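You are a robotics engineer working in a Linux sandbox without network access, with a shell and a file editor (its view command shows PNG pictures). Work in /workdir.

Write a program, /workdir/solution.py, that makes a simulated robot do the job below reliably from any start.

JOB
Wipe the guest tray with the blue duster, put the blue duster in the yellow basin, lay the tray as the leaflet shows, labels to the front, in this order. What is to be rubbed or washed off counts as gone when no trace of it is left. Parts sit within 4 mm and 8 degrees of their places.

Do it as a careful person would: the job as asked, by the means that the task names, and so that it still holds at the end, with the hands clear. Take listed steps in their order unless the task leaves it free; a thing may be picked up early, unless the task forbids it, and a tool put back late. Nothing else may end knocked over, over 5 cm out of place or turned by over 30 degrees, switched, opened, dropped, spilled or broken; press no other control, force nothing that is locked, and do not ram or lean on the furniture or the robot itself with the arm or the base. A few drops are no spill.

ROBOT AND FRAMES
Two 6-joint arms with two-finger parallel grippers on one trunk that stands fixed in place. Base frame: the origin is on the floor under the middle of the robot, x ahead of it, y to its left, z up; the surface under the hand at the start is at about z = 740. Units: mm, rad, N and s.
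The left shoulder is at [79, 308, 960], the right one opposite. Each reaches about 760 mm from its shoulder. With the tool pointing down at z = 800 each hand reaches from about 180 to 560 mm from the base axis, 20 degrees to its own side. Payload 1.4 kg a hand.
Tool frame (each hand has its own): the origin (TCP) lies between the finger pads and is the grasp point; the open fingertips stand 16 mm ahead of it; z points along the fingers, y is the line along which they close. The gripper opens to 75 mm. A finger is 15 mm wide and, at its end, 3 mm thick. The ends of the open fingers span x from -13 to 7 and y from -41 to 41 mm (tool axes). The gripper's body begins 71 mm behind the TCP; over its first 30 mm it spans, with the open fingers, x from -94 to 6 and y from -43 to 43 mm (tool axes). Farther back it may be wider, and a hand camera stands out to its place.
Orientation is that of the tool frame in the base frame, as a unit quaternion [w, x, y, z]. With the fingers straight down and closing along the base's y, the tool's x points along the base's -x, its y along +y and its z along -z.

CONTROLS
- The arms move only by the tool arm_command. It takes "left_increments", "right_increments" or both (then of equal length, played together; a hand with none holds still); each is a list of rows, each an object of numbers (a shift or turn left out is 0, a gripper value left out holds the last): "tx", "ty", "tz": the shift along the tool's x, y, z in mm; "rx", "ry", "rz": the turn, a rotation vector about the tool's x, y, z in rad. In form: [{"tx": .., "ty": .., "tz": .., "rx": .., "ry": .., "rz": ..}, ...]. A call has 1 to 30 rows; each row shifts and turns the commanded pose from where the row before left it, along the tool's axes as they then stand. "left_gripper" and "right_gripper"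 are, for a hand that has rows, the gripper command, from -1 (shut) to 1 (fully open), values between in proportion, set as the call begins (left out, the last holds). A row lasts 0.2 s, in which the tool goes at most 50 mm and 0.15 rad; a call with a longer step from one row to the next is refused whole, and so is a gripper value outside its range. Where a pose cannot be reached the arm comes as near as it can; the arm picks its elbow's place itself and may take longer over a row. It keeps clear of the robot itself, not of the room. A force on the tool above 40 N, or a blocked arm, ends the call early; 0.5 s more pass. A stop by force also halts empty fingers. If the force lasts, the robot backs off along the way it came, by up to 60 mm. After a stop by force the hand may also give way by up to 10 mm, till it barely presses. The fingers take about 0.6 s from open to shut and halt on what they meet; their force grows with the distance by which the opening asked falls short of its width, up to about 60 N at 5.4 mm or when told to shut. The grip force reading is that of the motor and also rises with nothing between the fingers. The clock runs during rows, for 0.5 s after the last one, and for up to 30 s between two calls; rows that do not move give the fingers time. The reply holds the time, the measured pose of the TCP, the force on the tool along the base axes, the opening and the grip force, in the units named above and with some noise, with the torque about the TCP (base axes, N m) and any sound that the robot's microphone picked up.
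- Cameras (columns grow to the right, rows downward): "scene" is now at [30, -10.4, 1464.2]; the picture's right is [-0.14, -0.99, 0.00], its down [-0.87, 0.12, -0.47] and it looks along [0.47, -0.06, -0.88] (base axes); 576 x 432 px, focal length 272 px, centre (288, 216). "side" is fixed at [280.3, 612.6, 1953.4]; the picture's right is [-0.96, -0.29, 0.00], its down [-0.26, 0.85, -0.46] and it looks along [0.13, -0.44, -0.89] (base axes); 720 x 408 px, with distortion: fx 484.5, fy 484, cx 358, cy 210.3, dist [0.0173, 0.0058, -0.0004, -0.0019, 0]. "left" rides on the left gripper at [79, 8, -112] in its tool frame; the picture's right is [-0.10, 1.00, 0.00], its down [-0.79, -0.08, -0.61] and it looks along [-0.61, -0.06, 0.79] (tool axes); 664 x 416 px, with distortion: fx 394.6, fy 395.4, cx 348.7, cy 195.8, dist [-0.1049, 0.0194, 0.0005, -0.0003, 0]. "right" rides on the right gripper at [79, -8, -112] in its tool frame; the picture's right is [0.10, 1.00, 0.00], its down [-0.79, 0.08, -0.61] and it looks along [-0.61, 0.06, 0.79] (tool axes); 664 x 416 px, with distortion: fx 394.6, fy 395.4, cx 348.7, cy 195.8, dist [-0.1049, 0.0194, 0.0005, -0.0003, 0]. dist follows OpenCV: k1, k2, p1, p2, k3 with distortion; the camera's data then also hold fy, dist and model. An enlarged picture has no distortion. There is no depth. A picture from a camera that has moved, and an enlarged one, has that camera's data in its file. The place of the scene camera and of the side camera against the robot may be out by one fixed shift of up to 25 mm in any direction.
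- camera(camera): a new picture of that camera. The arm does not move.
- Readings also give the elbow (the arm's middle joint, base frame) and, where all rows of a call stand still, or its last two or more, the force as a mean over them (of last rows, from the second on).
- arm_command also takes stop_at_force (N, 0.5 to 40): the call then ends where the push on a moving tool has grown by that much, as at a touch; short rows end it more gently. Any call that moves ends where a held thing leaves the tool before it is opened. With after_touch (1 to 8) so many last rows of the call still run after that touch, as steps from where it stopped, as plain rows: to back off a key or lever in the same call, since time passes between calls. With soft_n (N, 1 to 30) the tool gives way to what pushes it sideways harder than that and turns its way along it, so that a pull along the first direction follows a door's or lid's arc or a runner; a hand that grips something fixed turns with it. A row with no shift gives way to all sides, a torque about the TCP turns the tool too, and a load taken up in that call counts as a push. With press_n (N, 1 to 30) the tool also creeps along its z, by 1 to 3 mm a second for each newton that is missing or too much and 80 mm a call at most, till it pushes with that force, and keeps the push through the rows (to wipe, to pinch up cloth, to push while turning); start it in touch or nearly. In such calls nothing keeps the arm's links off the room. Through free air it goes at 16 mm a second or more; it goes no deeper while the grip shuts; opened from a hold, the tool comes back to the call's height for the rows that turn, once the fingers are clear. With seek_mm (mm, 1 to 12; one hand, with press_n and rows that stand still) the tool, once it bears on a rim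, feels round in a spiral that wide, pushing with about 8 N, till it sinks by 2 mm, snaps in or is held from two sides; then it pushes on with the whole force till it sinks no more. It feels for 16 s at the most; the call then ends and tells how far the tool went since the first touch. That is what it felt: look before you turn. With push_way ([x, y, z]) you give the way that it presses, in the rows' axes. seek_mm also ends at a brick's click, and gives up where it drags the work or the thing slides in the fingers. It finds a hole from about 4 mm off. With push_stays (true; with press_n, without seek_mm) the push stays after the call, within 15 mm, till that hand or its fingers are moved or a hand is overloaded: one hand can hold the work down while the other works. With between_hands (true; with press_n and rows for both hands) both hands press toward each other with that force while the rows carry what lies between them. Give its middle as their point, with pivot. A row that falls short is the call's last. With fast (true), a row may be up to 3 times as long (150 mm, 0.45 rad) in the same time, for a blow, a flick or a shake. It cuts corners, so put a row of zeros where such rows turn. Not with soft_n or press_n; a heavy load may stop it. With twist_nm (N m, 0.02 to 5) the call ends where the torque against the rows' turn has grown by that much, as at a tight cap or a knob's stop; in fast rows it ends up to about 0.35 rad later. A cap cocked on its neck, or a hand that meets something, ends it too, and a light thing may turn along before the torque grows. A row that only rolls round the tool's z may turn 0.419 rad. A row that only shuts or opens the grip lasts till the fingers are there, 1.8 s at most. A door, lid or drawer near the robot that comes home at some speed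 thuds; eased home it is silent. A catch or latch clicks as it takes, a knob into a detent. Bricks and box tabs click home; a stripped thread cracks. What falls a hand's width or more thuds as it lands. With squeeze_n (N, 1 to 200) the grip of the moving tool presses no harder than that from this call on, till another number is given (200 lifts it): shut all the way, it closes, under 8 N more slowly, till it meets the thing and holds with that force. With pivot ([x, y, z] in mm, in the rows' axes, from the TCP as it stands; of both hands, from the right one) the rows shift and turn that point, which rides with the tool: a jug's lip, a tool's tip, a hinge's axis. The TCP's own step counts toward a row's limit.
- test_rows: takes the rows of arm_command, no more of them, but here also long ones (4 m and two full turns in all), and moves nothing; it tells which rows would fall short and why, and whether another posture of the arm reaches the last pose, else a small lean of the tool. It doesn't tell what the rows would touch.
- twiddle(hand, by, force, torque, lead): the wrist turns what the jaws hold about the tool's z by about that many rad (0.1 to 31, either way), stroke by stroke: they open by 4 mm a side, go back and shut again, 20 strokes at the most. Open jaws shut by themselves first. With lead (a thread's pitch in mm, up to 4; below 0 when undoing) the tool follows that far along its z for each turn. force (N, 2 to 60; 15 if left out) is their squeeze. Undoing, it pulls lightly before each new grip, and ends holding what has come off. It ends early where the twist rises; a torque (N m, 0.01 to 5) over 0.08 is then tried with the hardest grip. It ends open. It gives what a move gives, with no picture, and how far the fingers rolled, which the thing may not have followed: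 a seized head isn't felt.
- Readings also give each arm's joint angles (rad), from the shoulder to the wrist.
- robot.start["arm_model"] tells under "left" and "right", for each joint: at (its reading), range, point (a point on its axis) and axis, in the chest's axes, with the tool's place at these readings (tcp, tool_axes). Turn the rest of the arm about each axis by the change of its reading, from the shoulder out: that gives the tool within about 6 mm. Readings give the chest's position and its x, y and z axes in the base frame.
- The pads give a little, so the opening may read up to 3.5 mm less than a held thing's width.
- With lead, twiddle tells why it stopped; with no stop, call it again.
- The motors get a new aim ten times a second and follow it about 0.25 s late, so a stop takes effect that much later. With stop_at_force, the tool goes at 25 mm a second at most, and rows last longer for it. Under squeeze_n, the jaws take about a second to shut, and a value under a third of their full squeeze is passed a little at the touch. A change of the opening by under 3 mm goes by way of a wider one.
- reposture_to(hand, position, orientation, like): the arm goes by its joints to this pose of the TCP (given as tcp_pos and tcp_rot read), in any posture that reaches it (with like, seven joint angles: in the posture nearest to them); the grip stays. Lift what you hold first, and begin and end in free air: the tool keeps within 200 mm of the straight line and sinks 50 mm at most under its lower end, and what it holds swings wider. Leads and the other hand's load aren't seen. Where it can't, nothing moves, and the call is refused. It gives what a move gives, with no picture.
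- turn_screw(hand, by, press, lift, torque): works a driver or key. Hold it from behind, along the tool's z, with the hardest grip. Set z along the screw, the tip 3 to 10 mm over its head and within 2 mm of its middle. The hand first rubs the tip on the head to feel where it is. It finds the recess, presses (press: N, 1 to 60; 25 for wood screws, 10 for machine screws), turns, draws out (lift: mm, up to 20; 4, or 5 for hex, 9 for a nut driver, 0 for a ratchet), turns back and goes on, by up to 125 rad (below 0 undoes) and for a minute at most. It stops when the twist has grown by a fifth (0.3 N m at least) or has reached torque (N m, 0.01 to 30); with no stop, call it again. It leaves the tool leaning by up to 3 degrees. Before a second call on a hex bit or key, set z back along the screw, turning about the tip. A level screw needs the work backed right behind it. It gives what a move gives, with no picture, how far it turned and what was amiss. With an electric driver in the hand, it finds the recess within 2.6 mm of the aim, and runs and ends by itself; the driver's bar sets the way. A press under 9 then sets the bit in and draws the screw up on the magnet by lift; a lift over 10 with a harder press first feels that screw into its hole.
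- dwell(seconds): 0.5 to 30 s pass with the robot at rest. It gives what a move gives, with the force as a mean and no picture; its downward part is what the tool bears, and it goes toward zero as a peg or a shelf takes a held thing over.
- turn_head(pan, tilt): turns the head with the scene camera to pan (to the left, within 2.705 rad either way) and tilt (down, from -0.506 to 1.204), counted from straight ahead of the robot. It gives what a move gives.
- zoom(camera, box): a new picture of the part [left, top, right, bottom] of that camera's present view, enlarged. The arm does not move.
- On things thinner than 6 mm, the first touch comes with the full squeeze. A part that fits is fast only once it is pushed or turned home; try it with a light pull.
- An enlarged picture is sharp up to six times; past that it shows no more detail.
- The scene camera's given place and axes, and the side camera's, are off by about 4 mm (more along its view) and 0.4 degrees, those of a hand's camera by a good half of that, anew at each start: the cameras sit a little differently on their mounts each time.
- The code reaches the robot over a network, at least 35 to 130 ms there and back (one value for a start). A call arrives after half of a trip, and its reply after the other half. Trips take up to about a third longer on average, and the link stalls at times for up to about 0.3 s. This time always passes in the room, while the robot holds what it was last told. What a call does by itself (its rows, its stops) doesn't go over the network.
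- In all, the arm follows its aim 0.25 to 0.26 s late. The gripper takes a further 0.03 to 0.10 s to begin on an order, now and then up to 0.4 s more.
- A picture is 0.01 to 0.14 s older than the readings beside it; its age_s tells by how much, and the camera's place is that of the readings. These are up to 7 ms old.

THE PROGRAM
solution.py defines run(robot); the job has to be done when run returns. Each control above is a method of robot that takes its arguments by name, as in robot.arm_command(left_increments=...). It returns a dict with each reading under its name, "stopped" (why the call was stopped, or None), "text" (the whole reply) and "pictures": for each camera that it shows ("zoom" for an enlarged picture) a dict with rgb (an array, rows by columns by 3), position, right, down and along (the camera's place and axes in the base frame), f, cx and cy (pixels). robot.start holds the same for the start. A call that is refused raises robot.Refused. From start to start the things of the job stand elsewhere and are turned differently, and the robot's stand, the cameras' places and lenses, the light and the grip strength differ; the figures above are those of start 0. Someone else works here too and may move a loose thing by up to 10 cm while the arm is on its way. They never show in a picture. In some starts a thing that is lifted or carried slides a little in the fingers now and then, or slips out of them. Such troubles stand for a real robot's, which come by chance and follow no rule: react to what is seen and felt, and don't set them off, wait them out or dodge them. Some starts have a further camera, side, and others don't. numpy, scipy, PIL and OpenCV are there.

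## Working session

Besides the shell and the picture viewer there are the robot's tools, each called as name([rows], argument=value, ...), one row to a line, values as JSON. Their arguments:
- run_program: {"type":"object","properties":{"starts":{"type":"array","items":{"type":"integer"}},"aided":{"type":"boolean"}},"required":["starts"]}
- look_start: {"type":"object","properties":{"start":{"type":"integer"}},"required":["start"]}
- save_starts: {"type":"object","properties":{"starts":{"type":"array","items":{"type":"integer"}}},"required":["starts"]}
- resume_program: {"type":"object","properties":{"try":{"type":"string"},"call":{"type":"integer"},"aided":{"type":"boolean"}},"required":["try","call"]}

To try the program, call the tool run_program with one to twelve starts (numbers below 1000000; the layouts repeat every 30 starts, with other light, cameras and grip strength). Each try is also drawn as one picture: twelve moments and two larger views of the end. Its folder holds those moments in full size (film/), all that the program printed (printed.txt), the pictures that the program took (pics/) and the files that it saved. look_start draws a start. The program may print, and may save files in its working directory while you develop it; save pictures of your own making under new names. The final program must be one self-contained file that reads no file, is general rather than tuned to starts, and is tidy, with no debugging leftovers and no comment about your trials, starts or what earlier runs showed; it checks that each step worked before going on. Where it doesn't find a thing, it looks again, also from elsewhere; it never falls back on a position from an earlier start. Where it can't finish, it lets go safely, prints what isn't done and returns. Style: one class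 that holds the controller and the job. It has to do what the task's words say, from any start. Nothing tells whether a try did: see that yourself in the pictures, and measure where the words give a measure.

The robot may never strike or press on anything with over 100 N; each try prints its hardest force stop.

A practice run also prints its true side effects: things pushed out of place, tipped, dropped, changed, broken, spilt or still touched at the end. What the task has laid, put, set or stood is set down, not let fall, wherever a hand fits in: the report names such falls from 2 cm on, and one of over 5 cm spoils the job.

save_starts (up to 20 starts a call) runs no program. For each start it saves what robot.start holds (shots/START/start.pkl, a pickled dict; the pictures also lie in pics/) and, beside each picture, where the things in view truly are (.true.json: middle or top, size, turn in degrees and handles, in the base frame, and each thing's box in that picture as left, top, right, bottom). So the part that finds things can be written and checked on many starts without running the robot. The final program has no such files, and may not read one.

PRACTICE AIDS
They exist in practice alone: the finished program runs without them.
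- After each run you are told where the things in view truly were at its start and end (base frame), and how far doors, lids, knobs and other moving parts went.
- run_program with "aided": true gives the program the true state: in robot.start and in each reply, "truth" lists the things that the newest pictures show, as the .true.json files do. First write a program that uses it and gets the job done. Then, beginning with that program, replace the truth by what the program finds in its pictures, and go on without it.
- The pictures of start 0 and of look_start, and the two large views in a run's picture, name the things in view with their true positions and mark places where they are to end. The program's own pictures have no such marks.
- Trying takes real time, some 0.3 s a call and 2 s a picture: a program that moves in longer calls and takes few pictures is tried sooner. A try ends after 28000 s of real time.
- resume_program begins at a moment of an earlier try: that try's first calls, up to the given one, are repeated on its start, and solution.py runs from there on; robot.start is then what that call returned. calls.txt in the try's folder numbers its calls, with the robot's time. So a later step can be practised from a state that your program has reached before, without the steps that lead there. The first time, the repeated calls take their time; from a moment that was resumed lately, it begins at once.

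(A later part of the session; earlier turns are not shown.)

```bash
cd /workdir && cat dev/geom.py dev/shapes.py dev/vision.py dev/debug.py
```

```text
import time
from types import SimpleNamespace as Record

import cv2
import numpy as np
from scipy.ndimage import gaussian_filter1d, maximum_filter1d
from scipy.spatial import ConvexHull
from scipy.spatial.transform import Rotation

TABLE = 740.0
UP = np.array([0.0, 0.0, 1.0])


# ---------------------------------------------------------------- poses

def rot(vector):
    return cv2.Rodrigues(np.array(vector, float))[0]


def rotvec(R):
    return Rotation.from_matrix(R).as_rotvec()


def about(axis, angle):
    """Rotations about one coordinate axis, for an angle or an array of angles."""
    K = np.cross(np.eye(3), np.eye(3)[axis])
    angle = np.asarray(angle, float)[..., None, None]
    return np.eye(3) + np.sin(angle) * K + (1 - np.cos(angle)) * (K @ K)


def rx(angle):
    return about(0, angle)


def ry(angle):
    return about(1, angle)


def rz(angle):
    return about(2, angle)


def pose(R=np.eye(3), p=(0, 0, 0)):
    T = np.zeros(np.broadcast_shapes(np.shape(R)[:-2], np.shape(p)[:-1]) + (4, 4))
    T[..., :3, :3], T[..., :3, 3], T[..., 3, 3] = R, p, 1
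    return T


def flat(x, y, z, yaw=0.0):
    return pose(rz(yaw), (x, y, z))


def inv(T):
    R = np.swapaxes(T[..., :3, :3], -1, -2)
    return pose(R, -(R @ T[..., :3, 3:])[..., 0])


def apply(T, points):
    """The points moved by a pose, or by each pose of an array."""
    points = np.asarray(points, float)
    origin = T[..., :3, 3] if T.ndim == 2 or points.ndim == 1 else T[..., None, :3, 3]
    return points @ np.swapaxes(T[..., :3, :3], -1, -2) + origin


def shifted(T, shift):
    return pose(T[..., :3, :3], T[..., :3, 3] + shift)


def twist(step, pivot):
    """The motion that turns by step[3:] about the pivot and shifts by step[:3]."""
    R = rot(step[3:])
    return pose(R, pivot - R @ pivot + step[:3])


def between(A, B):
    """Shift and rotation vector that lead from pose A to pose B, in base axes."""
    return np.r_[B[:3, 3] - A[:3, 3], rotvec(B[:3, :3] @ A[:3, :3].T)]


def heading(T):
    return np.arctan2(T[1, 0], T[0, 0])


def wrap(angle, period=2 * np.pi):
    return (angle + period / 2) % period - period / 2


def unit(v):
    return v / np.maximum(np.linalg.norm(v, axis=-1, keepdims=True), 1e-9)


def dot(a, b):
    return (a * b).sum(-1)


def spread(*deviations):
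    return np.diag(np.array(deviations, float) ** 2)


# ---------------------------------------------------------------- shapes
# A shape stands on z = 0 with its front towards -y. Its edges are rows of point, tangent, the two
# adjoining normals and rounding radius. Screens hide what is behind them; solids are kept clear of.

def outline(length, width, corner, step=4.0):
    """Points and outward normals round a rectangle with rounded corners (or a circle)."""
    points, normals = [], []
    half = np.array([length / 2 - corner, width / 2 - corner, 0])
    for k, signs in enumerate(([1, 1, 0], [-1, 1, 0], [-1, -1, 0], [1, -1, 0])):
        centre, after = half * signs, half * [-signs[1], signs[0], 0]
        count = int(np.ceil(corner * np.pi / 2 / step))
        for angle in (k + (np.arange(count) + 0.5) / max(count, 1)) * np.pi / 2:
            normals.append(rz(angle)[:, 0])
            points.append(centre + corner * normals[-1])
        count = int(np.linalg.norm(after - centre) / step)
        for share in (np.arange(count) + 0.5) / max(count, 1):
            normals.append(rz((k + 1) * np.pi / 2)[:, 0])
            points.append(centre + (after - centre) * share + corner * normals[-1])
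    return np.array(points), np.array(normals)


def brim(length, width, corner, z, facing=1, rounding=0.0, inward=False, x=0.0, step=4.0):
    """The edge between a wall and a level face that looks up (1) or down (-1)."""
    points, normals = outline(length, width, corner, step)
    normals = -normals if inward else normals
    level = np.tile(UP * facing, (len(points), 1))
    points = points + [x, 0, z] - rounding * (normals + level)
    return np.c_[points, np.cross(UP, normals), normals, level, np.full(len(points), rounding)]


def ring(diameter, z, **options):
    return brim(diameter, diameter, diameter / 2, z, **options)


def posts(length, width, low, high, rounding=0.0):
    """The four upright edges of a block."""
    return np.array([[sx * (length / 2 - rounding), sy * (width / 2 - rounding), z, *UP,
                      sx, 0, 0, 0, sy, 0, rounding]
                     for sx in (-1, 1) for sy in (-1, 1) for z in np.arange(low + 2, high - 1, 4.0)])


def block(length, width, height, rounding=0.0):
    return [brim(length, width, rounding, height, 1, rounding),
            brim(length, width, rounding, 0, -1, rounding),
            posts(length, width, rounding, height - rounding, rounding)]


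def lathe(profile):
    """Points on the wall of a turned body, whose outline depends on where it is seen from."""
    rows = []
    for (z0, r0), (z1, r1) in zip(profile, profile[1:]):
        count = int(np.hypot(z1 - z0, r1 - r0) / 4)
        for share in (np.arange(count) + 0.5) / max(count, 1):
            rows.append([z0 + (z1 - z0) * share, r0 + (r1 - r0) * share, (r1 - r0) / (z1 - z0)])
    return np.array(rows).reshape(-1, 3)


def convex(points):
    points = np.array(points, float)
    middle = points.mean(0)
    return Record(points=points, planes=np.unique(ConvexHull(points).equations.round(5), axis=0),
                  middle=middle, radius=np.linalg.norm(points - middle, axis=1).max())


def box(x, y, z):
    return convex([[a, b, c] for a in x for b in y for c in z])


def slab(length, width, height):
    return box((-length / 2, length / 2), (-width / 2, width / 2), (0, height))


def turned(profile):
    angles = np.arange(20) * np.pi / 10
    return convex([[r * np.cos(a), r * np.sin(a), z] for z, r in profile for a in angles])


def solid(length, width, corner, low, high, wall=0.0, frame=np.eye(4)):
    """An upright prism with rounded corners; with a wall thickness, only its wall."""
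    return Record(length=length, width=width, corner=corner, low=low, high=high, wall=wall, frame=frame)


def distance(points, body, T):
    """How far points lie outside a solid of a thing at T."""
    local = apply(inv(T @ body.frame), points)
    x = np.abs(local[..., 0]) - body.length / 2 + body.corner
    y = np.abs(local[..., 1]) - body.width / 2 + body.corner
    side = np.hypot(np.maximum(x, 0), np.maximum(y, 0)) + np.minimum(np.maximum(x, y), 0) - body.corner
    if body.wall:
        side = np.maximum(side, -side - body.wall)
    level = np.maximum(local[..., 2] - body.high, body.low - local[..., 2])
    return np.hypot(np.maximum(side, 0), np.maximum(level, 0)) + np.minimum(np.maximum(side, level), 0)


def surface(body):
    """Rows of point and normal, spread over the outside of a solid."""
    height = body.high - body.low
    step = np.sqrt(body.length * body.width + (body.length + body.width) * height) / 7
    rim, normals = outline(body.length, body.width, body.corner, step)
    rows = [np.c_[rim + z * UP, normals]
            for z in np.linspace(body.low + 1, body.high - 1, int(height / step) + 2)]
    for share in (0.3, 0.65, 0.9):
        face = share * rim[::1 if share > 0.5 else 3]
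        rows += [np.c_[face + z * UP, np.tile(facing * UP, (len(face), 1))]
                 for z, facing in ((body.low, -1), (body.high, 1))]
    rows = np.vstack(rows)
    return np.c_[apply(body.frame, rows[:, :3]), rows[:, 3:] @ body.frame[:3, :3].T]
# ---------------------------------------------------------------- pictures

def make_view(picture, T):
    rgb = picture["rgb"].astype(np.float32)
    return Record(rgb=rgb, smooth=cv2.GaussianBlur(rgb, (0, 0), 0.7), T=T, f=picture["f"],
                  centre=np.array([picture["cx"], picture["cy"]]) - 0.5)


def given_pose(picture):
    axes = np.c_[picture["right"], picture["down"], picture["along"]]
    return pose(Rotation.from_matrix(axes).as_matrix(), picture["position"])


def project(view, points):
    local = (points - view.T[:3, 3]) @ view.T[:3, :3]
    depth = np.maximum(local[..., 2], 1.0)
    return view.centre + view.f * local[..., :2] / depth[..., None], depth


def on_level(view, pixels, z):
    """Where the rays through these pixels meet the level z."""
    pixels = np.asarray(pixels, float)
    rays = np.concatenate([(pixels - view.centre) / view.f, np.ones_like(pixels[..., :1])], -1)
    rays = rays @ view.T[:3, :3].T
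    return view.T[:3, 3] + rays * ((z - view.T[2, 3]) / rays[..., 2:])


def in_frame(view, pixels, margin=2):
    size = np.array(view.rgb.shape[1::-1])
    return ((pixels > margin) & (pixels < size - 1 - margin)).all(-1)


def sample(image, pixels):
    """Interpolated image values at a two-dimensional array of pixel positions."""
    pixels = pixels.astype(np.float32)
    return np.concatenate([cv2.remap(image, pixels[k:k + 30000], None, cv2.INTER_LINEAR,
                                     borderMode=cv2.BORDER_REPLICATE)
                           for k in range(0, len(pixels), 30000)])


def hidden(eye, points, screen, T, margin):
    """Which points lie behind or in the convex screen (grown by the margin) that stands at T."""
    middle, rays = apply(T, screen.middle) - eye, points - eye
    near = middle @ middle - (rays @ middle) ** 2 / dot(rays, rays) < (screen.radius + 2 * abs(margin)) ** 2
    if near.any():
        start = screen.planes[:, :3] @ apply(inv(T), eye) + screen.planes[:, 3] - margin
        rate = rays[near] @ T[:3, :3] @ screen.planes[:, :3].T
        cross = -start / np.where(np.abs(rate) < 1e-9, 1e-9, rate)
        enter = np.where(rate < 0, cross, 0).max(1)
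        near[near] = enter < np.minimum(np.where(rate >= 0, cross, 1).min(1), 1)
    return near


def contour(shape, T, eye):
    """Points and tangents of the edges that a shape at T shows to an eye."""
    eye = apply(inv(T), eye)
    edges = shape.edges
    points, tangents, first, second = (edges[:, k:k + 3] for k in (0, 3, 6, 9))
    sight = unit(eye - points)
    a, b = dot(first, sight) > 0, dot(second, sight) > 0
    middle = unit(first + second)
    across = unit(np.cross(tangents, sight))
    across *= np.sign(dot(across, middle))[:, None]
    points = points + edges[:, 12:] * np.where((a & b)[:, None], middle, across)
    shown = (a | b) & ~(a & b & (edges[:, 12] > 1.6))
    points, tangents = [points[shown]], [tangents[shown]]
    z, radius, slope = shape.wall.T
    cosine = (radius + slope * (eye[2] - z)) / max(np.hypot(*eye[:2]), 1e-6)
    z, radius, slope, cosine = (v[np.abs(cosine) < 0.98] for v in (z, radius, slope, cosine))
    for side in (-1, 1):
        angle = np.arctan2(eye[1], eye[0]) + side * np.arccos(cosine)
        c, s = np.cos(angle), np.sin(angle)
        points.append(np.c_[radius * c, radius * s, z])
        tangents.append(unit(np.c_[slope * c, slope * s, np.ones_like(z)]))
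    points, tangents = np.vstack(points), np.vstack(tangents)
    for screen in shape.screens:
        shown = ~hidden(eye, points, screen, np.eye(4), -0.6)
        points, tangents = points[shown], tangents[shown]
    return apply(T, points), tangents @ T[:3, :3].T


def unobstructed(eye, points, owners, things):
    """Which points no thing hides; owners holds for each point the id of the thing it lies on."""
    shown = np.ones(len(points), bool)
    for thing in things:
        for screen in thing.shape.screens:
            shown &= (owners == id(thing)) | ~hidden(eye, points, screen, thing.T, thing.shape.halo)
    return shown


def visible_edges(view, things, screens):
    eye = view.T[:3, 3]
    found = [contour(thing.shape, thing.T, eye) for thing in things]
    points, tangents = (np.vstack([f[k] for f in found]) for k in (0, 1))
    owners = np.concatenate([np.full(len(f[0]), id(t)) for f, t in zip(found, things)])
    pixels, depth = project(view, points)
    along = project(view, points + tangents)[0] - pixels
    keep = in_frame(view, pixels) & (depth > 30) & (np.linalg.norm(along, axis=1) * depth > 0.2 * view.f)
    if keep.any():
        keep[keep] = unobstructed(eye, points[keep], owners[keep], screens)
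    return Record(points=points[keep], pixels=pixels[keep], depth=depth[keep], owners=owners[keep],
                  normals=unit(along[keep])[:, ::-1] * [1, -1])


def edge_profiles(view, edges, reach):
    """How strongly the colour steps across each edge, at offsets from -reach to reach pixels."""
    offsets = np.arange(-reach - 1, reach + 2)[None, :, None]
    line = edges.pixels[:, None] + offsets * edges.normals[:, None]
    along = edges.normals[:, None, ::-1] * [1, -1]
    before, centre, after = (sample(view.smooth, line + k * along) for k in (-1.5, 0, 1.5))
    colour = (before + centre + after) / 3
    level = cv2.blur(colour.mean(-1), (5, 1))[:, 1:-1] + 20

    def size(step):
        grey = step.mean(-1, keepdims=True)
        return np.sqrt(grey[..., 0] ** 2 + 1.5 * ((step - grey) ** 2).sum(-1)) / level

    across, lengthwise = size(colour[:, 2:] - colour[:, :-2]), size((after - before)[:, 1:-1])
    return np.maximum(across - 0.5 * lengthwise, 0) * in_frame(view, line[:, 1:-1], 1)


def edge_peaks(profiles):
    """Saturated strength of each local maximum of the profiles, and its refined offset."""
    before, here, after = profiles[:, :-2], profiles[:, 1:-1], profiles[:, 2:]
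    peak = (here >= before) & (here > after)
    shift = 0.5 * (before - after) / np.minimum(before - 2 * here + after, -1e-6)
    offset = np.arange(here.shape[1]) - here.shape[1] // 2 + np.where(peak, shift, 0)
    rival = maximum_filter1d(here, 9, axis=1)
    return peak * here ** 2 / (here ** 2 + 0.05 ** 2) * np.sqrt(here / (rival + 1e-6)), offset


def edge_rates(view, edges, pivot):
    """Pixels that each edge moves across itself for a shift of, and a turn about, the pivot."""
    R = view.T[:3, :3]
    ray = (edges.pixels - view.centre) / view.f
    slope = np.c_[edges.normals, -dot(edges.normals, ray)] * (view.f / edges.depth)[:, None] @ R.T
    return np.c_[slope, np.cross(edges.points - pivot, slope)]


def search_step(strength, rates, rng):
    """The step, in units of its prior spread, that puts the most edges on colour steps."""
    rows, middle = np.arange(len(rates)), strength.shape[1] // 2
    if len(rows) > 400:
        rows = rng.choice(rows, 400, replace=False)
    strength, rates = strength[rows], rates[rows]
    extent = np.sqrt((rates ** 2).sum(1).mean())
    stiffness = rates.T @ rates / len(rates)
    steps = np.vstack([np.zeros(6), 1.2 * rng.standard_normal((1500, 6))])
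    for blur in np.geomspace(max(extent / 3, 1.5), 0.9, 7):
        blurred = strength.copy()
        for d in range(-int(3 * blur), int(3 * blur) + 1):
            blurred = np.maximum(blurred, np.roll(strength, d, 1) * np.exp(-0.5 * (d / blur) ** 2))
        blurred -= 0.7 * blurred.mean(1, keepdims=True)
        columns = np.clip(np.rint(steps @ rates.T).astype(int) + middle, 0, 2 * middle)
        scores = blurred[np.arange(len(rows)), columns].mean(1) - 0.004 * (steps ** 2).sum(1)
        best = steps[np.argsort(-scores)[:40]]
        jitter = np.linalg.cholesky(np.linalg.inv(stiffness / (0.4 * blur) ** 2 + 4 * np.eye(6)))
        steps = np.vstack([best, np.repeat(best, 25, 0) + rng.standard_normal((1000, 6)) @ jitter.T])
    return best[0]


def fit(view, things, screens, pivot, prior):
    """Moves the things as one body until their edges lie on the picture's.

    The prior is the covariance of a shift of, and a turn about, the pivot. The result holds the
    step, what the picture tells of it (information), and the share of each thing's edges found.
    """
    rng = np.random.default_rng(0)
    root = np.linalg.cholesky(prior)
    moved = [Record(shape=thing.shape, T=thing.T) for thing in things]
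    others = [s for s in screens if not any(s is thing for thing in things)]
    result = Record(step=np.zeros(6), information=np.zeros((6, 6)), support=0.0, count=0,
                    shares=[np.nan] * len(things), motion=np.eye(4))
    for stage, width in enumerate((2.5, 2.5, 1.5, 1.0)):
        edges = visible_edges(view, moved, moved + others)
        if len(edges.points) < 12:
            break
        rates = edge_rates(view, edges, pivot + result.step[:3])
        scale = (1.0, 0.25, 0.0, 0.0)[stage]
        extent = scale * np.percentile(np.linalg.norm(rates @ root, axis=1), 80)
        strength, offset = edge_peaks(edge_profiles(view, edges, int(min(3 * extent, 120)) + 7))
        step = np.zeros(6)
        if extent > 1.5:
            step = scale * root @ search_step(strength, scale * rates @ root, rng)
        noise = 0.5 ** 2 + (0.3 * view.f / edges.depth) ** 2
        rows = np.arange(len(rates))
        for _ in range(5):
            miss = offset - (rates @ step)[:, None]
            match = strength / (1 + (miss / width) ** 2) ** 2
            column = match.argmax(1)
            weight = match[rows, column] / noise / 3
            information = rates.T @ (rates * weight[:, None])
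            pull = rates.T @ (weight * offset[rows, column]) - np.linalg.solve(prior, result.step)
            step = np.linalg.solve(information + np.linalg.inv(prior), pull)
        result.step = result.step + step
        result.motion = twist(result.step, pivot)
        for copy, thing in zip(moved, things):
            copy.T = result.motion @ thing.T
        found = (strength * np.exp(-0.5 * miss ** 2 / (2 * noise[:, None]))).max(1)
        result.information, result.support, result.count = information, found.mean(), len(found)
        own = [found[edges.owners == id(copy)] for copy in moved]
        result.shares = [f.mean() if len(f) > 15 else np.nan for f in own]
    return result




# ---- development only
import pickle as _pickle
np.set_printoptions(precision=1, suppress=True, linewidth=200)
_count = [0]


def keep(view, name, things=None, **extra):
    _count[0] += 1
    f = f"v{_count[0]:03d}_{name}".replace(" ", "_")
    cv2.imwrite(f + ".jpg", view.rgb[:, :, ::-1].astype(np.uint8), [cv2.IMWRITE_JPEG_QUALITY, 96])
    _pickle.dump(dict(T=view.T, f=view.f, centre=view.centre,
                      things={n: t.T for n, t in (things or {}).items()}, **extra), open(f + ".pkl", "wb"))
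    return f


_trace = open("trace.txt", "w", buffering=1)


def log(*words):
    print(*words, file=_trace)


class Traced:
    """Logs every call."""
    def __init__(self, robot, job):
        self._robot, self._job, self.start, self.Refused, self.n, self.clock = robot, job, robot.start, robot.Refused, 0, 0

    def __getattr__(self, name):
        def call(**kw):
            r = getattr(self._robot, name)(**kw)
            self.n += 1
            if "clock" in r:
                self.last, self.clock = r, r["clock"]
            if name in ("arm_command", "reposture_to"):
                arm = [a for a in self._job.arms if a.name + "_increments" in kw or kw.get("hand") == a.name][0]
                q = read_joints(r, arm.name)
                extra = [l for l in r["text"].split("\n") if not l.startswith(("left_", "right_", "clock", "chest", "head"))]
                opts = {k: (len(v) if k.endswith("ments") else round(v, 2) if isinstance(v, float) else v) for k, v in kw.items() if k not in ("position", "orientation")}
                log(f"  #{self.n} {r['clock']:.1f}", name[:3], *[f"{k[:7]}={v}" for k, v in opts.items()], "tcp", np.array(r[arm.name + "_tcp_pos"]).round(),
                    "lag", ((solve_joints(arm.side, arm.command) - q) * 1000).round(), "F", r[arm.name + "_force"], "gap", r[arm.name + "_finger_gap"], r["stopped"] or "", *extra)
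            return r
        return call


_init = GuestTray.__init__


def _traced_init(self, robot):
    _init(self, Traced(robot, self))


GuestTray.__init__ = _traced_init


def _fmt(v):
    if isinstance(v, Record):
        if hasattr(v, "kind"):
            return f"<{v.kind} {v.arm.name} cost {v.cost:.1f} w{v.width:.0f} op{v.opening:.0f}/{v.release:.0f} tilt{np.degrees(np.arccos(np.clip(-v.tool[2, 2], -1, 1))):.0f} to {v.target[:3, 3].round()}>"
        if hasattr(v, "support"):
            return f"<sup {v.support:.2f} n{v.count} {v.step[:3]} {(v.step[3:] * 1000).round()}>"
        return getattr(v, "name", "<>")
    if isinstance(v, list):
        return "[" + " ".join(_fmt(x) for x in v) + "]"
    if isinstance(v, float):
        return f"{v:.1f}"
    return "" if callable(v) or isinstance(v, np.ndarray) else str(v)


def _wrap(name, before=True):
    old = getattr(GuestTray, name)

    def new(self, *a, **k):
        if before:
            log(f"{name}(", *[_fmt(x) for x in a], ")")
        r = old(self, *a, **k)
        if r is not None:
            log(f" {name} ->", _fmt(r))
        return r
    setattr(GuestTray, name, new)


for _n in ("take", "put", "rub", "lay", "draw", "calibrate", "survey"):
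    _wrap(_n)
for _n in ("enter", "fit_grip", "settle", "sight"):
    _wrap(_n, False)
_look, _overview, _fit_level = GuestTray.look, GuestTray.overview, fit_level


def _new_look(self, arm, *unsure):
    view = _look(self, arm, *unsure)
    f = keep(view, arm.name + "_" + (arm.held.name if arm.held else unsure[0].name if unsure else ""), self.things, tool=true_tool(arm), gap=arm.gap,
             held=arm.held and arm.held.name, grip=arm.grip)
    low = [f"{t.name}:{s:.2f}" for t, s in zip(self.standing(*unsure), view.agreement.shares) if s < 0.5 * t.shape.crisp]
    log("  look", f, _fmt(view.agreement), *low)
    return view


def _new_overview(self, points=None):
    view = _overview(self, points)
    log("  overview", keep(view, "scene", self.things))
    return view


def fit_level(view, thing, screens, shift, turn):
    r = _fit_level(view, thing, screens, shift, turn)
    if hasattr(thing, "name") and (view.f < 600 or r.support < 0.7 * thing.shape.crisp or np.linalg.norm(r.step[:3]) > 2):
        log("   fit", thing.name, _fmt(r))
    return r


GuestTray.look, GuestTray.overview = _new_look, _new_overview
_find_marks = find_marks


def find_marks(*a):
    m = _find_marks(*a)
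    print("marks", len(m), m[np.argsort(-m[:, 2])][:6] * [1, 1, 100] if len(m) < 40 else np.percentile(m[:, 2] * 100, [0, 10, 50, 90, 100]).round())
    return m
```

```bash
cd /workdir && cat dev/detect.py dev/cloth.py dev/labels.py; cat tmp/e9.py tmp/sh.py dev/data.py dev/load.py dev/viz.py build.sh
```

```text
# ---------------------------------------------------------------- finding things

SEARCH_AREA = ((130, 900), (-750, 900))


def level_grid(area, step, z):
    (x0, x1), (y0, y1) = area
    x, y = np.meshgrid(np.arange(x0, x1, step), np.arange(y0, y1, step), indexing="ij")
    return np.stack([x, y, np.full(x.shape, z)], -1)


def table_colour(view):
    """The commonest colour in the middle of the table."""
    pixels = project(view, level_grid(((250, 720), (-480, 620)), 8, TABLE))[0]
    colours = sample(view.smooth, pixels)[in_frame(view, pixels)]
    typical = np.median(colours, 0)
    for reach in (0.3, 0.2, 0.15):
        typical = np.median(colours[np.abs(np.log((colours + 4) / (typical + 4))).max(1) < reach], 0)
    return typical


def colour_maps(view, table):
    """For each known colour, how likely each pixel has it; the maps are half the picture's size."""
    logs = np.log((cv2.pyrDown(view.rgb) + 4) / (table + 4)).astype(np.float32)
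    red, blue, light = logs[..., 0] - logs[..., 1], logs[..., 2] - logs[..., 1], logs[..., 1]
    maps = {}
    for name, (r, b, level, level_spread) in COLOURS.items():
        size, angle = float(np.hypot(r, b)), np.arctan2(b, r)
        c, s = float(np.cos(angle)), float(np.sin(angle))
        along, across = 0.018 + 0.2 * size, 0.018 + 0.07 * size
        miss = (((c * red + s * blue - size) / along) ** 2 + ((c * blue - s * red) / across) ** 2
                + ((light - level) / level_spread) ** 2)
        maps[name] = (1 + miss / 8) ** -5.5 / (along * across * level_spread)
    total = sum(maps.values()) + 0.5
    return {name: likelihood / total for name, likelihood in maps.items()}


def silhouette(view, thing, scale=1.0):
    pixels = project(view, apply(thing.T, thing.shape.skin[:, :3]))[0]
    return cv2.convexHull(np.rint(pixels * scale).astype(np.int32))


def unclaimed(view, maps, sought, things):
    """The map of a thing's colour, made undecided where others stand and on areas too large for it."""
    likelihood = maps[sought.colour]
    size = int(1.1 * sought.shape.radius * view.f / (view.T[2, 3] - TABLE))
    taken = np.uint8(cv2.morphologyEx(cv2.blur(likelihood, (5, 5)), cv2.MORPH_OPEN, np.ones((size, size))) > 0.3)
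    covered = np.zeros_like(taken)
    for thing in things:
        if thing.shape is not TRAY:
            alike = sought.colour in (thing.colour, "white", "slate")
            cv2.fillConvexPoly(taken if alike else covered, silhouette(view, thing, 0.5), 1)
    likelihood = np.maximum(likelihood, covered * np.float32(0.3))
    return np.where(cv2.dilate(taken, np.ones((3, 3))), np.float32(0.3), likelihood)


def probe(view, image, places, offsets):
    """The values of a half-size map at each offset from each place."""
    a, b = (np.float32(v @ view.T[:3, :3]) for v in (places - view.T[:3, 3], offsets))
    scale = np.float32(view.f / 2) / (a[:, 2:] + b[:, 2])
    columns, rows = ((a[:, k, None] + b[:, k]) * scale + np.float32(view.centre[k] / 2) for k in (0, 1))
    return np.concatenate([cv2.remap(image, columns[k:k + 30000], rows[k:k + 30000], cv2.INTER_LINEAR)
                           for k in range(0, len(places), 30000)])


def colour_scores(view, likelihood, shape, rest, places, yaws):
    """For places and turns: how much more of its colour a shape would cover than lie beside it."""
    skin = shape.skin[shape.tinted & (shape.skin[:, 3:] @ rest[2, :3] > -0.5)]
    skin = skin[np.linspace(0, len(skin) - 1, min(len(skin), 71)).astype(int)]
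    footprint = apply(rest, shape.skin[:, :3])
    outward = rz(np.arange(16) * np.pi / 8 + 0.13)[:, :, 0]
    beside = (footprint[(footprint @ outward.T).argmax(0)] + 9 * outward) * [1, 1, 0]
    beside = np.r_[beside, (beside + np.roll(beside, 1, 0)) / 2]
    outward = np.r_[outward, unit(outward + np.roll(outward, 1, 0))]
    beside, outward = np.r_[beside, beside + footprint[:, 2].max() * UP], np.r_[outward, -outward] + 0.1 * UP
    sight = np.float32(unit(view.T[:3, 3] - places))

    def mean(points, normals):
        facing = np.clip(sight @ np.float32(normals.T), -0.04, 0.25) + np.float32(0.041)
        return dot(probe(view, likelihood, places, points), facing) / facing.sum(1)

    return np.array([mean(apply(T @ rest, skin[:, :3]), skin[:, 3:] @ (T @ rest)[:3, :3].T)
                     - 0.7 * mean(apply(T, beside), apply(T, outward)) for T in pose(rz(yaws))]).T


def best_poses(scores, places, yaws, apart, period, count, least):
    """The highest scoring level poses that differ from each other."""
    found = []
    while len(found) < count and scores.max() > least:
        i, j = np.unravel_index(scores.argmax(), scores.shape)
        found.append(flat(*places[i], yaws[j]))
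        close = np.linalg.norm(places - places[i], axis=1) < apart
        scores[np.ix_(close, np.abs(wrap(yaws - yaws[j], period)) < 0.45)] = least
    return found


def propose(view, likelihood, shape, rest, area, count):
    """The most promising poses of a shape that lies in this way."""
    step = np.clip(shape.radius / 20, 3.5, 10)
    places = level_grid(area, step, TABLE).reshape(-1, 3)
    size = int((0.7 if shape is BASIN else 0.3) * shape.radius * view.f / (view.T[2, 3] - TABLE)) + 1
    near = cv2.dilate(cv2.blur(likelihood, (5, 5)), np.ones((size, size)))
    places = places[probe(view, near, places, apply(rest, shape.middle[None]))[:, 0] > 0.5]
    if not len(places):
        return []
    turns = shape.turns if abs(rest[2, 2]) > 0.9 else ONE_WAY
    yaws = np.zeros(1) if turns == ROUND else np.arange(0, 2 * np.pi / turns - 0.01, np.pi / 24)
    rough = colour_scores(view, likelihood, shape, rest, places, yaws[::6]).max(1)
    places = places[np.argsort(-rough)[:700]]
    scores = colour_scores(view, likelihood, shape, rest, places, yaws)
    return [T @ rest for T in best_poses(scores, places, yaws, 3.5 * step, 2 * np.pi / turns, count, 0.2)]


def fit_level(view, thing, screens, shift, turn):
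    """Fits a thing that may only have slid and turned on what it stands on."""
    if thing.shape.turns == ROUND and abs(thing.T[2, 2]) > 0.9:
        turn = 1e-4
    return fit(view, [thing], screens, middle_of(thing), spread(shift, shift, 0.01, 1e-4, 1e-4, turn))


def overlap(a, b):
    """Whether two things would stand in one another."""
    if np.linalg.norm(middle_of(a) - middle_of(b)) > a.shape.radius + b.shape.radius:
        return False
    for p, q in ((a, b), (b, a)):
        points = apply(p.T, np.r_[p.shape.skin[:, :3], (p.shape.skin[:, :3] + p.shape.middle) / 2])
        if any(distance(points, body, q.T).min() < -3 for body in q.shape.solids):
            return True
    return np.linalg.norm(middle_of(a) - middle_of(b)) < 8


def support_level(place, known):
    """The height of the table, or of the floor of the tray or the basin, at this place."""
    for thing in known:
        if thing.shape is TRAY or thing.shape is BASIN:
            body = thing.shape.solids[0]
            if (np.abs(apply(inv(thing.T), place)[:2]) < [body.length / 2, body.width / 2]).all():
                return thing.T[2, 3] + thing.shape.floor
    return TABLE


def candidates(view, maps, thing, known, rests, area, count):
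    """Poses that a thing may have, each with a measure of how well the picture bears it out."""
    likelihood = unclaimed(view, maps, thing, known)
    found = []
    for rest in rests:
        for T in propose(view, likelihood, thing.shape, rest, area, count):
            trial = Record(shape=thing.shape, colour=thing.colour, T=T)
            trial.T[2, 3] += support_level(middle_of(trial), known) - TABLE
            result = fit_level(view, trial, known + [PLATE], 3 + thing.shape.radius / 40,
                               min(0.15, 8 / thing.shape.radius))
            trial.T = result.motion @ trial.T
            turn = trial.T @ inv(rest)
            tint = colour_scores(view, likelihood, thing.shape, rest, turn[None, :3, 3],
                                 np.array([heading(turn)]))[0, 0]
            shown = result.count / len(contour(thing.shape, trial.T, view.T[:3, 3])[0])
            trial.merit = result.support / thing.shape.crisp * min(0.65 + 0.5 * tint, 1) * min(0.4 + shown, 1)
            trial.info = (result.support, tint, shown)
            found.append(trial)
    return found


def find(view, maps, missing, known, tumbled=False, area=SEARCH_AREA):
    """Gives those of the missing things that the picture shows their poses; the clearest go first."""
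    missing, known = list(missing), list(known)
    for least, count in ((0.9, 3), (0.8, 5), (0.65, 7)):
        found = []
        for kind in {(id(thing.shape), thing.colour): thing for thing in missing}.values():
            alike = sum(thing.shape is kind.shape and thing.colour == kind.colour for thing in missing)
            rests = kind.shape.rests if tumbled else kind.shape.rests[:1]
            found += candidates(view, maps, kind, known, rests, area, count * alike)
        for trial in sorted(found, key=lambda trial: -trial.merit):
            takers = [thing for thing in missing if thing.shape is trial.shape and thing.colour == trial.colour]
            if takers and trial.merit > least and not any(overlap(trial, other) for other in known):
                takers[0].T = trial.T
                takers[0].info = (trial.merit,) + trial.info
                missing = [thing for thing in missing if thing is not takers[0]]
                known.append(takers[0])


def find_tray(view, maps, tray):
    """Finds the tray and corrects the camera's height and lean, so that it lies on the table."""
    mask = cv2.morphologyEx(cv2.medianBlur(maps["tray"], 3), cv2.MORPH_CLOSE, np.ones((13, 13)))
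    mask = np.dstack([100 + 100 * cv2.pyrUp(mask)] * 3)
    masked = Record(rgb=mask, smooth=mask, T=view.T, f=view.f, centre=view.centre)
    eye, trials = view.T[:3, 3], []
    for T in propose(view, maps["tray"], TRAY, np.eye(4), SEARCH_AREA, 2):
        points, outward = TRAY.edges[:, :3], TRAY.edges[:, 6:9]
        averted = (dot(outward, points) > 0) & (dot(outward, unit(apply(inv(T), eye) - points)) < 0.1)
        rim = Record(edges=TRAY.edges[averted], wall=TRAY.wall, screens=[])
        depth = np.outer(*[np.r_[unit(T[:3, 3] - eye), 0, 0, 0]] * 2)
        trial = Record(T=T)
        for picture, trial.shape, prior in (
                (masked, rim, spread(10, 10, 5, 0.001, 0.001, 0.06) + 25 ** 2 * depth),
                (masked, rim, spread(4, 4, 3, 0.004, 0.004, 0.01) + 12 ** 2 * depth),
                (view, TRAY, spread(1, 1, 1, 0.007, 0.007, 0.003) + 5 ** 2 * depth)):
            result = fit(picture, [trial], [PLATE], trial.T[:3, 3], prior)
            trial.T, trial.support = result.motion @ trial.T, result.support
        trials.append(trial)
    best = max(trials, key=lambda trial: trial.support, default=None)
    if best and best.support > 0.7 * TRAY.crisp:
        lean = twist(np.r_[0, 0, 0, np.cross(best.T[:3, 2], UP)], eye)
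        level = lean @ best.T
        view.T = shifted(lean @ view.T, (TABLE - level[2, 3]) * UP)
        away = level[:2, 1] @ level[:2, 3] > 0
        tray.T = flat(*level[:2, 3], TABLE, heading(level) + (0 if away else np.pi))
        tray.info = (best.support,)


def find_leaflet(view, leaflet):
    """Finds the leaflet by its margin, which is brighter than what lies around it."""
    light = np.log(cv2.pyrDown(view.smooth).min(-1) + 10)
    points, outward = LEAFLET.edges[::2, :3], LEAFLET.edges[::2, 6:9]

    def contrast(places, R, chosen):
        inner, outer = (probe(view, light, places, (points + d * outward)[chosen] @ R.T) for d in (-4, 5))
        return np.tanh((inner - outer) / 0.15).mean(1)

    places = level_grid(SEARCH_AREA, 4, TABLE).reshape(-1, 3)
    rough = contrast(places, rz(-np.pi / 2), np.abs(points[:, 0]) < 45)
    places = places[np.argsort(-rough)[:2500]]
    yaws = np.arange(-0.5, 0.5, 0.02) - np.pi / 2
    scores = np.array([contrast(places, R, slice(None)) for R in rz(yaws)]).T
    for T in best_poses(scores, places, yaws, 20, 2 * np.pi, 3, 0.3):
        trial = Record(shape=LEAFLET, T=T)
        result = fit_level(view, trial, [PLATE], 4, 0.02)
        leaflet.info = (result.support, scores.max(), 0, 0)
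        if result.support > 0.6 * LEAFLET.crisp:
            leaflet.T = result.motion @ T
            return


# ---------------------------------------------------------------- the duster and the dirt

FLOOR_HALF = np.array([169.0, 121.0])
RUB_HALF = FLOOR_HALF - 42
RUB_LEVEL, RUB_PRESS = 27.5, 11.0


def deep_blue(colours):
    red, green, blue = np.moveaxis(np.log(colours + 6), -1, 0)
    return (blue - green > 0.5) & (blue - red > 0.55)


def duster_share(view, duster):
    """How much of what the picture shows of the duster's supposed middle is deep blue."""
    points = apply(duster.T, level_grid(((-30, 31), (-30, 31)), 6, 12).reshape(-1, 3))
    pixels = project(view, points)[0]
    shown = in_frame(view, pixels) & unobstructed(view.T[:3, 3], points, np.full(len(points), id(duster)), view.screens)
    return (deep_blue(sample(view.smooth, pixels[None])[0]) & shown).sum() / max(shown.sum(), 1)


def find_duster(view, known):
    """The pose of the largest deep blue patch that has about the duster's size, or nothing."""
    mask = cv2.morphologyEx(np.uint8(deep_blue(view.smooth)), cv2.MORPH_OPEN, np.ones((5, 5)))
    found = []
    for border in cv2.findContours(mask, cv2.RETR_EXTERNAL, cv2.CHAIN_APPROX_NONE)[0]:
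        points = on_level(view, border[:, 0], TABLE + 14)[:, :2].astype(np.float32)
        moments = cv2.moments(points)
        if 2500 < moments["m00"] < 45000:
            middle = np.array([moments["m10"], moments["m01"], TABLE * moments["m00"]]) / moments["m00"]
            yaw = wrap(np.radians(cv2.minAreaRect(points)[2]), np.pi / 2)
            found.append((moments["m00"], flat(*middle[:2], support_level(middle, known), yaw)))
    return max(found, key=lambda entry: entry[0])[1] if found else None


def find_marks(view, tray, known):
    """Places on the tray's floor, in its own axes, that are darker than all around, and by how much."""
    grid = level_grid(np.c_[-FLOOR_HALF, FLOOR_HALF], 0.7, TRAY.floor)
    points = apply(tray.T, grid.reshape(-1, 3)).reshape(grid.shape)
    light = cv2.GaussianBlur(np.log(sample(view.rgb, project(view, points)[0]).mean(-1) + 5), (0, 0), 1.3)
    depth = cv2.morphologyEx(light, cv2.MORPH_BLACKHAT, np.ones((15, 15)))
    depth -= cv2.medianBlur(cv2.blur(depth, (15, 15)), 5) / 2
    peaks = (depth == cv2.dilate(depth, np.ones((9, 9)))) & (np.abs(grid[..., :2]) < FLOOR_HALF - 16).all(-1)
    peaks &= depth > np.clip(8 * np.median(np.abs(depth)), 0.02, 0.05)
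    shown = unobstructed(view.T[:3, 3], points[peaks], np.zeros(peaks.sum()), known)
    return np.c_[grid[peaks][:, :2], depth[peaks]][shown]


def patch_around(middle, half, rounds):
    """A rectangle to rub over, kept so far from the rim that the duster does not push the tray."""
    half = np.minimum(half, RUB_HALF)
    middle = np.clip(middle, half - RUB_HALF, RUB_HALF - half)
    return Record(low=middle - half, high=middle + half, rounds=rounds)


def patches_for(marks):
    """Patches that cover these marks, with the more rounds the darker the mark."""
    patches = []
    for x, y, depth in marks[np.argsort(-marks[:, 2])]:
        if not any(np.abs(np.clip([x, y], -RUB_HALF, RUB_HALF) - (patch.low + patch.high) / 2).max() < 24
                   for patch in patches):
            patches.append(patch_around(np.array([x, y]), np.array([22.0, 22.0]), 3 + int(12 * depth)))
    return patches


def strokes(patch):
    """The corners of a path that runs to and fro over a patch both ways, and round its edge."""
    (x0, y0), (x1, y1) = patch.low, patch.high
    xs, ys = (np.linspace(a, b, int((b - a) / 32) + 2) for a, b in ((x0, x1), (y0, y1)))
    along = [(x, y) for k, y in enumerate(ys) for x in (x0, x1)[::(-1) ** k]]
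    across = [(x, y) for k, x in enumerate(xs) for y in (y1, y0)[::(-1) ** k]]
    return np.array((along + across + [(x1, y0), (x0, y0)]) * patch.rounds)


def read_label(view, thing, screens):
    pass


def label_turns(thing):
    return np.arange(thing.shape.turns) * 2 * np.pi / thing.shape.turns
def run(robot):
    g=GuestTray(robot); g.first_survey()
    print('missing',[t.name for t in g.things.values() if t.T is None])
    print('wiped',g.wipe(),g.robot.clock)
    for t in g.parts[:5]:
        while t.tries<4 and not g.in_place(t): g.lay(t)
        print(t.name,t.tries,g.robot.clock,None if t.T is None else (inv(home_pose(t))@t.T)[:3,3])
    g.survey()
# usage: sh.py rundir scale pattern...  -> tmp/a.png
from load import *
d=sorted(glob.glob('/workdir/runs/'+sys.argv[1]+'*'))[-1]; sc=float(sys.argv[2]); I=[]
for p in sys.argv[3:]:
    for f in sorted(glob.glob(f'{d}/v*{p}*.jpg')):
        im=cv2.imread(f)[:,:,::-1]; im=cv2.resize((255*(im/255)**0.75).astype('u1'),None,fx=sc,fy=sc,interpolation=cv2.INTER_AREA)
        cv2.putText(im,os.path.basename(f)[:-4],(4,14),0,0.5,(255,0,0),1,cv2.LINE_AA); I.append(im)
save('/workdir/tmp/a.png',sheet(I))
import glob,json,cv2,pickle,numpy as np
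def loadpic(f):
    p=json.load(open(f[:-4]+'.json'))
    for k in('position','right','down','along'): p[k]=np.array(p[k])
    p['rgb']=cv2.imread(f)[:,:,::-1].copy(); return p
def mosaic(s):
    d=sorted(glob.glob(f'/workdir/runs/*_start{s}/mosaic.png'))[-1]
    m=pickle.load(open(d[:-3]+'pkl','rb'))['mosaic']; m['rgb']=cv2.imread(d)[:,:,::-1].copy(); return m
def truth(s):
    T={}
    for c in ['scene','side','left','right']:
        try:
            for t in json.load(open(f'/workdir/shots/{s}/pics/000_{c}.true.json'))['things']: T[t['name']]=t
        except FileNotFoundError: pass
    return T
def save(f,rgb): cv2.imwrite(f,np.ascontiguousarray(rgb[:,:,::-1]))
def loadv(run,pat):
    from load import make_view,make_things
    d=sorted(glob.glob('/workdir/runs/'+run+'*'))[-1]; f=sorted(glob.glob(f'{d}/v*{pat}*.jpg'))[0]
    m=pickle.load(open(f[:-3]+'pkl','rb')); c=m['centre']+0.5
    v=make_view(dict(rgb=cv2.imread(f)[:,:,::-1],f=m['f'],cx=c[0],cy=c[1]),m['T']); W=make_things()
    for n,T in m['things'].items():
        if n in W: W[n].T=T
    return v,W,m
import os,sys,pickle
sys.path.insert(0,'/workdir/dev')
for _f in ('geom','shapes','parts','vision','detect','labels','cloth','arm','track','plan','viz'):
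    if os.path.exists(f'/workdir/dev/{_f}.py'): exec(compile(open(f'/workdir/dev/{_f}.py').read(),f'/workdir/dev/{_f}.py','exec'))
from data import *
np.set_printoptions(precision=2,suppress=True,linewidth=200)
def draw(view,things,screens=None,s=2,crop=None,gamma=0.7,col=(255,0,0)):
    im=(255*(view.rgb/255)**gamma).astype('u1'); e=visible_edges(view,things,things if screens is None else screens)
    x0=y0=0
    if crop:
        x0,y0=np.maximum(e.pixels.min(0)-crop,0).astype(int); x1,y1=(e.pixels.max(0)+crop).astype(int); im=im[y0:y1,x0:x1]
    im=cv2.resize(im,None,fx=s,fy=s,interpolation=cv2.INTER_CUBIC)
    for u in e.pixels:
        c=((u-[x0,y0]+0.5)*s-0.5)*16; cv2.circle(im,(int(c[0]),int(c[1])),16,col,-1,cv2.LINE_AA,4)
    return im
def sheet(I,w=1600):
    R=[];row=[]
    for i in I:
        if row and sum(x.shape[1] for x in row)+i.shape[1]>w: R.append(row);row=[]
        row.append(i)
    R.append(row); O=[]
    W=max(sum(x.shape[1] for x in r) for r in R)
    for r in R:
        h=max(x.shape[0] for x in r); o=np.zeros((h,W,3),'u1'); x0=0
        for x in r: o[:x.shape[0],x0:x0+x.shape[1]]=x; x0+=x.shape[1]
        O.append(o)
    return np.vstack(O)
#!/bin/bash
# usage: build.sh [extra files...]  -> solution.py
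cd /workdir/dev; F=""
for f in geom shapes parts vision detect labels cloth arm track plan ctl ctl_wipe ctl_lay ctl_job; do [ -f $f.py ] && F="$F $f.py"; done
cat $F > ../solution.py; cd ..; for f in "$@"; do cat $f >> solution.py; done; python3 -m py_compile solution.py && wc -l solution.py; rm -rf __pycache__
```

```bash
cd /workdir && grep -n "lay(" runs/018_start1/trace.txt; awk '/lay\( back coaster/{f=1} f' runs/018_start1/trace.txt | head -90 | cut -c1-220
```

```text
167:lay( carton rack )
199:lay( bottle stand )
232:lay( soap dish )
243:lay( soap dish )
281:lay( back coaster )
297:lay( back coaster )
304:lay( back coaster )
309:lay( back coaster )
313:lay( front coaster )
321:lay( front coaster )
326:lay( front coaster )
346:lay( front coaster )
lay( back coaster )
take( back coaster <lay right cost 1.9 w60 op75/75 tilt0 to [438.  15. 744.]> )
  #220 497.9 arm left_in=30 tcp [  36.  503. 1015.] lag [ 650.  414. -177. -210.   10.    9.] F [0.6, 0.7, 0.3] gap 15.6  left joints allow a turn about the tool's z of: [2.269, -2.094]
  #221 499.7 arm left_in=6 tcp [-150.  519.  950.] lag [  3.   8.   5. -22.   5.  11.] F [1.1, -1.6, -2.1] gap 15.6  left joints allow a turn about the tool's z of: [2.094, -2.094]
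  #222 506.3 arm right_i=30 tcp [450. -86. 902.] lag [  4.  15. -19.  -3.  10.   5.] F [-2.1, -1.5, -0.1] gap 54.4  right joints allow a turn about the tool's z of: [1.047, -3.142]
  look v046_right_back_coaster <sup 0.59 n537 [-0.8 -1.1 -0.2] [ 1.  3. -1.]>
   fit back coaster <sup 0.71 n96 [-0.1  0.2 -0. ] [-0.  0. -0.]>
 sight -> True
  #224 510.0 arm right_g=1.0 right_i=15 tcp [ 529. -131.  784.] lag [ -1.  29. -14.   2. -10.   3.] F [1.0, 0.0, 0.2] gap 74.7  right joints allow a turn about the tool's z of: [0.349, -0.524]
  look v047_right_back_coaster <sup 0.60 n148 [ 0.4 -0.6 -0.7] [-0. -0.  3.]>
   fit back coaster <sup 0.68 n96 [-0.3  0.2  0. ] [-0. -0. -0.]>
 sight -> True
  #226 511.3 arm right_i=3 tcp [ 527. -128.  761.] lag [ 7. 16. -3. -6. -2. -5.] F [0.5, 0.0, 0.0] gap 74.7  right joints allow a turn about the tool's z of: [0.349, -0.698]
 settle -> 0
  #227 513.4 arm squeeze=20.0 right_g=-1.0 right_i=2 tcp [ 526. -128.  757.] lag [ 6. 11. -6.  1.  0. -5.] F [-1.3, -0.1, 0.1] gap 59.1  right joints allow a turn about the tool's z of: [0.349, -0.698]
 take -> True
lay( back coaster )
take( back coaster <lay right cost 1.9 w60 op75/75 tilt0 to [438.  15. 744.]> )
  #228 520.6 arm right_i=29 tcp [ 483. -211.  900.] lag [ -4. -18.  -4.   0. -11.  -9.] F [2.7, 0.9, 0.3] gap 59.1  right joints allow a turn about the tool's z of: [3.142, -1.047]
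  look v048_right_back_coaster <sup 0.58 n864 [ 0.5  0.7 -0.2] [ 4. -1. -0.]> bottle stand:0.32
   fit back coaster <sup 0.06 n96 [-2.3 -6.2 -0. ] [-0.  0. -0.]>
 sight -> False
 take -> False
lay( back coaster )
survey( )
  #230 527.2 arm right_i=29 tcp [-157. -513.  950.] lag [  7.  17. -14.  -8.   8.  17.] F [0.5, 0.2, -0.5] gap 59.1  right joints allow a turn about the tool's z of: [2.094, -2.094]
  overview v049_scene
 survey -> <>
lay( back coaster )
survey( )
  overview v050_scene
 survey -> <>
lay( front coaster )
take( front coaster <lay right cost 8.4 w60 op75/75 tilt55 to [343.  10. 744.]> )
  #255 538.2 arm right_i=30 tcp [ 582. -188.  910.] lag [ 35.  46. -59.  -9.   2.  -0.] F [-2.1, -1.1, -1.5] gap 59.1  right joints allow a turn about the tool's z of: [2.094, -2.094]
  #256 539.0 arm right_i=1 tcp [ 586. -171.  906.] lag [  5.  22. -34.   1.   0.  -2.] F [-2.6, -0.7, -0.2] gap 59.1  right joints allow a turn about the tool's z of: [2.094, -2.094]
  look v051_right_back_coaster <sup 0.55 n177 [ 1.7  1.  -0.4] [-1. -4.  3.]>
   fit front coaster <sup 0.37 n96 [-0.7 -1.6 -0. ] [-0.  0. -0.]>
 sight -> False
 take -> False
lay( front coaster )
survey( )
  #258 545.1 arm right_i=27 tcp [-156. -513.  948.] lag [  3.  22. -31.   3.   5.  15.] F [0.3, 1.4, -0.3] gap 59.1  right joints allow a turn about the tool's z of: [2.094, -2.094]
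  overview v052_scene
 survey -> <>
lay( front coaster )
take( front coaster <lay right cost 8.4 w60 op75/75 tilt55 to [343.  10. 744.]> )
  #271 553.6 arm right_i=30 tcp [ 586. -187.  914.] lag [ 36.  46. -47.  -7.   4.   1.] F [-4.6, -1.2, -1.8] gap 59.1  right joints allow a turn about the tool's z of: [2.094, -2.094]
  #272 554.6 arm right_i=1 tcp [ 589. -171.  912.] lag [  7.  29. -32.   8.   3.   1.] F [-2.7, -0.3, -1.0] gap 59.1  right joints allow a turn about the tool's z of: [2.094, -2.094]
  look v053_right_back_coaster <sup 0.55 n174 [ 1.4  1.5 -1.1] [ 1. -4.  3.]>
   fit front coaster <sup 0.49 n96 [-0.9 -2.5 -0. ] [-0. -0. -0.]>
 sight -> True
  #274 557.5 arm right_g=1.0 right_i=11 tcp [ 726. -148.  774.] lag [ -4.  16.  15. -28.  -9.   2.] F [-1.9, 0.1, 1.0] gap 74.9  right joints allow a turn about the tool's z of: [2.094, -2.094] heard: thud
  look v054_right_back_coaster <sup 0.00 n0 [0. 0. 0.] [0. 0. 0.]>
   fit front coaster <sup 0.69 n92 [6.6 1.3 0. ] [-0. -0.  0.]>
 sight -> True
  #276 558.9 arm right_i=4 tcp [ 733. -147.  761.] lag [ -4.  42. -28.   3.  -6.  -5.] F [-4.0, -0.4, 3.2] gap 74.9  right joints allow a turn about the tool's z of: [2.094, -2.094]
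  #277 560.1 arm right_i=3 tcp [ 736. -147.  765.] lag [ -2.  22.   6. -20.   8.  -3.] F [0.7, 0.7, 6.0] gap 74.9  right joints allow a turn about the tool's z of: [2.094, -2.094]
  #278 561.0 arm right_i=2 tcp [ 736. -145.  764.] lag [ 2. 36. -0. -7. -9. -9.] F [-2.4, 0.3, 3.8] gap 74.9  right joints allow a turn about the tool's z of: [2.094, -1.92]
  #279 562.0 arm right_i=2 tcp [ 736. -146.  764.] lag [  2.  44. -10.  -4.  -1.  -8.] F [-2.8, 0.2, 4.9] gap 74.9  right joints allow a turn about the tool's z of: [2.094, -1.92]
 settle -> 3
  #280 567.5 arm squeeze=20.0 right_g=-1.0 right_i=2 tcp [ 736. -145.  764.] lag [  1.  40.  -2. -11.  -3.  -7.] F [-0.7, -1.0, 6.3] gap 0.2  right joints allow a turn about the tool's z of: [2.094, -1.92]
  #281 568.9 arm right_g=1.0 right_i=2 tcp [ 736. -145.  764.] lag [  1.  40.  -2. -11.  -3.  -7.] F [-0.8, -0.7, 6.6] gap 74.4  right joints allow a turn about the tool's z of: [2.094, -1.92]
  #282 571.1 arm right_i=8 tcp [ 738. -144.  895.] lag [  2.  17. -51.  37.   3.   0.] F [-1.8, -0.2, -0.1] gap 74.4  right joints allow a turn about the tool's z of: [2.094, -2.094]
 take -> False
lay( front coaster )
survey( )
  #283 577.7 arm right_i=30 tcp [-100. -522.  973.] lag [-168.  153.  -81.  -75.    5.   16.] F [1.5, 1.5, -0.9] gap 74.4  right joints allow a turn about the tool's z of: [2.094, -2.094]
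  #284 578.6 arm right_i=2 tcp [-161. -516.  944.] lag [  5.  11. -17.   3.   6.  16.] F [2.0, 1.5, -0.3] gap 74.4  right joints allow a turn about the tool's z of: [2.094, -2.094]
  overview v055_scene
 survey -> <>
survey( )
  overview v056_scene
 survey -> <>
```

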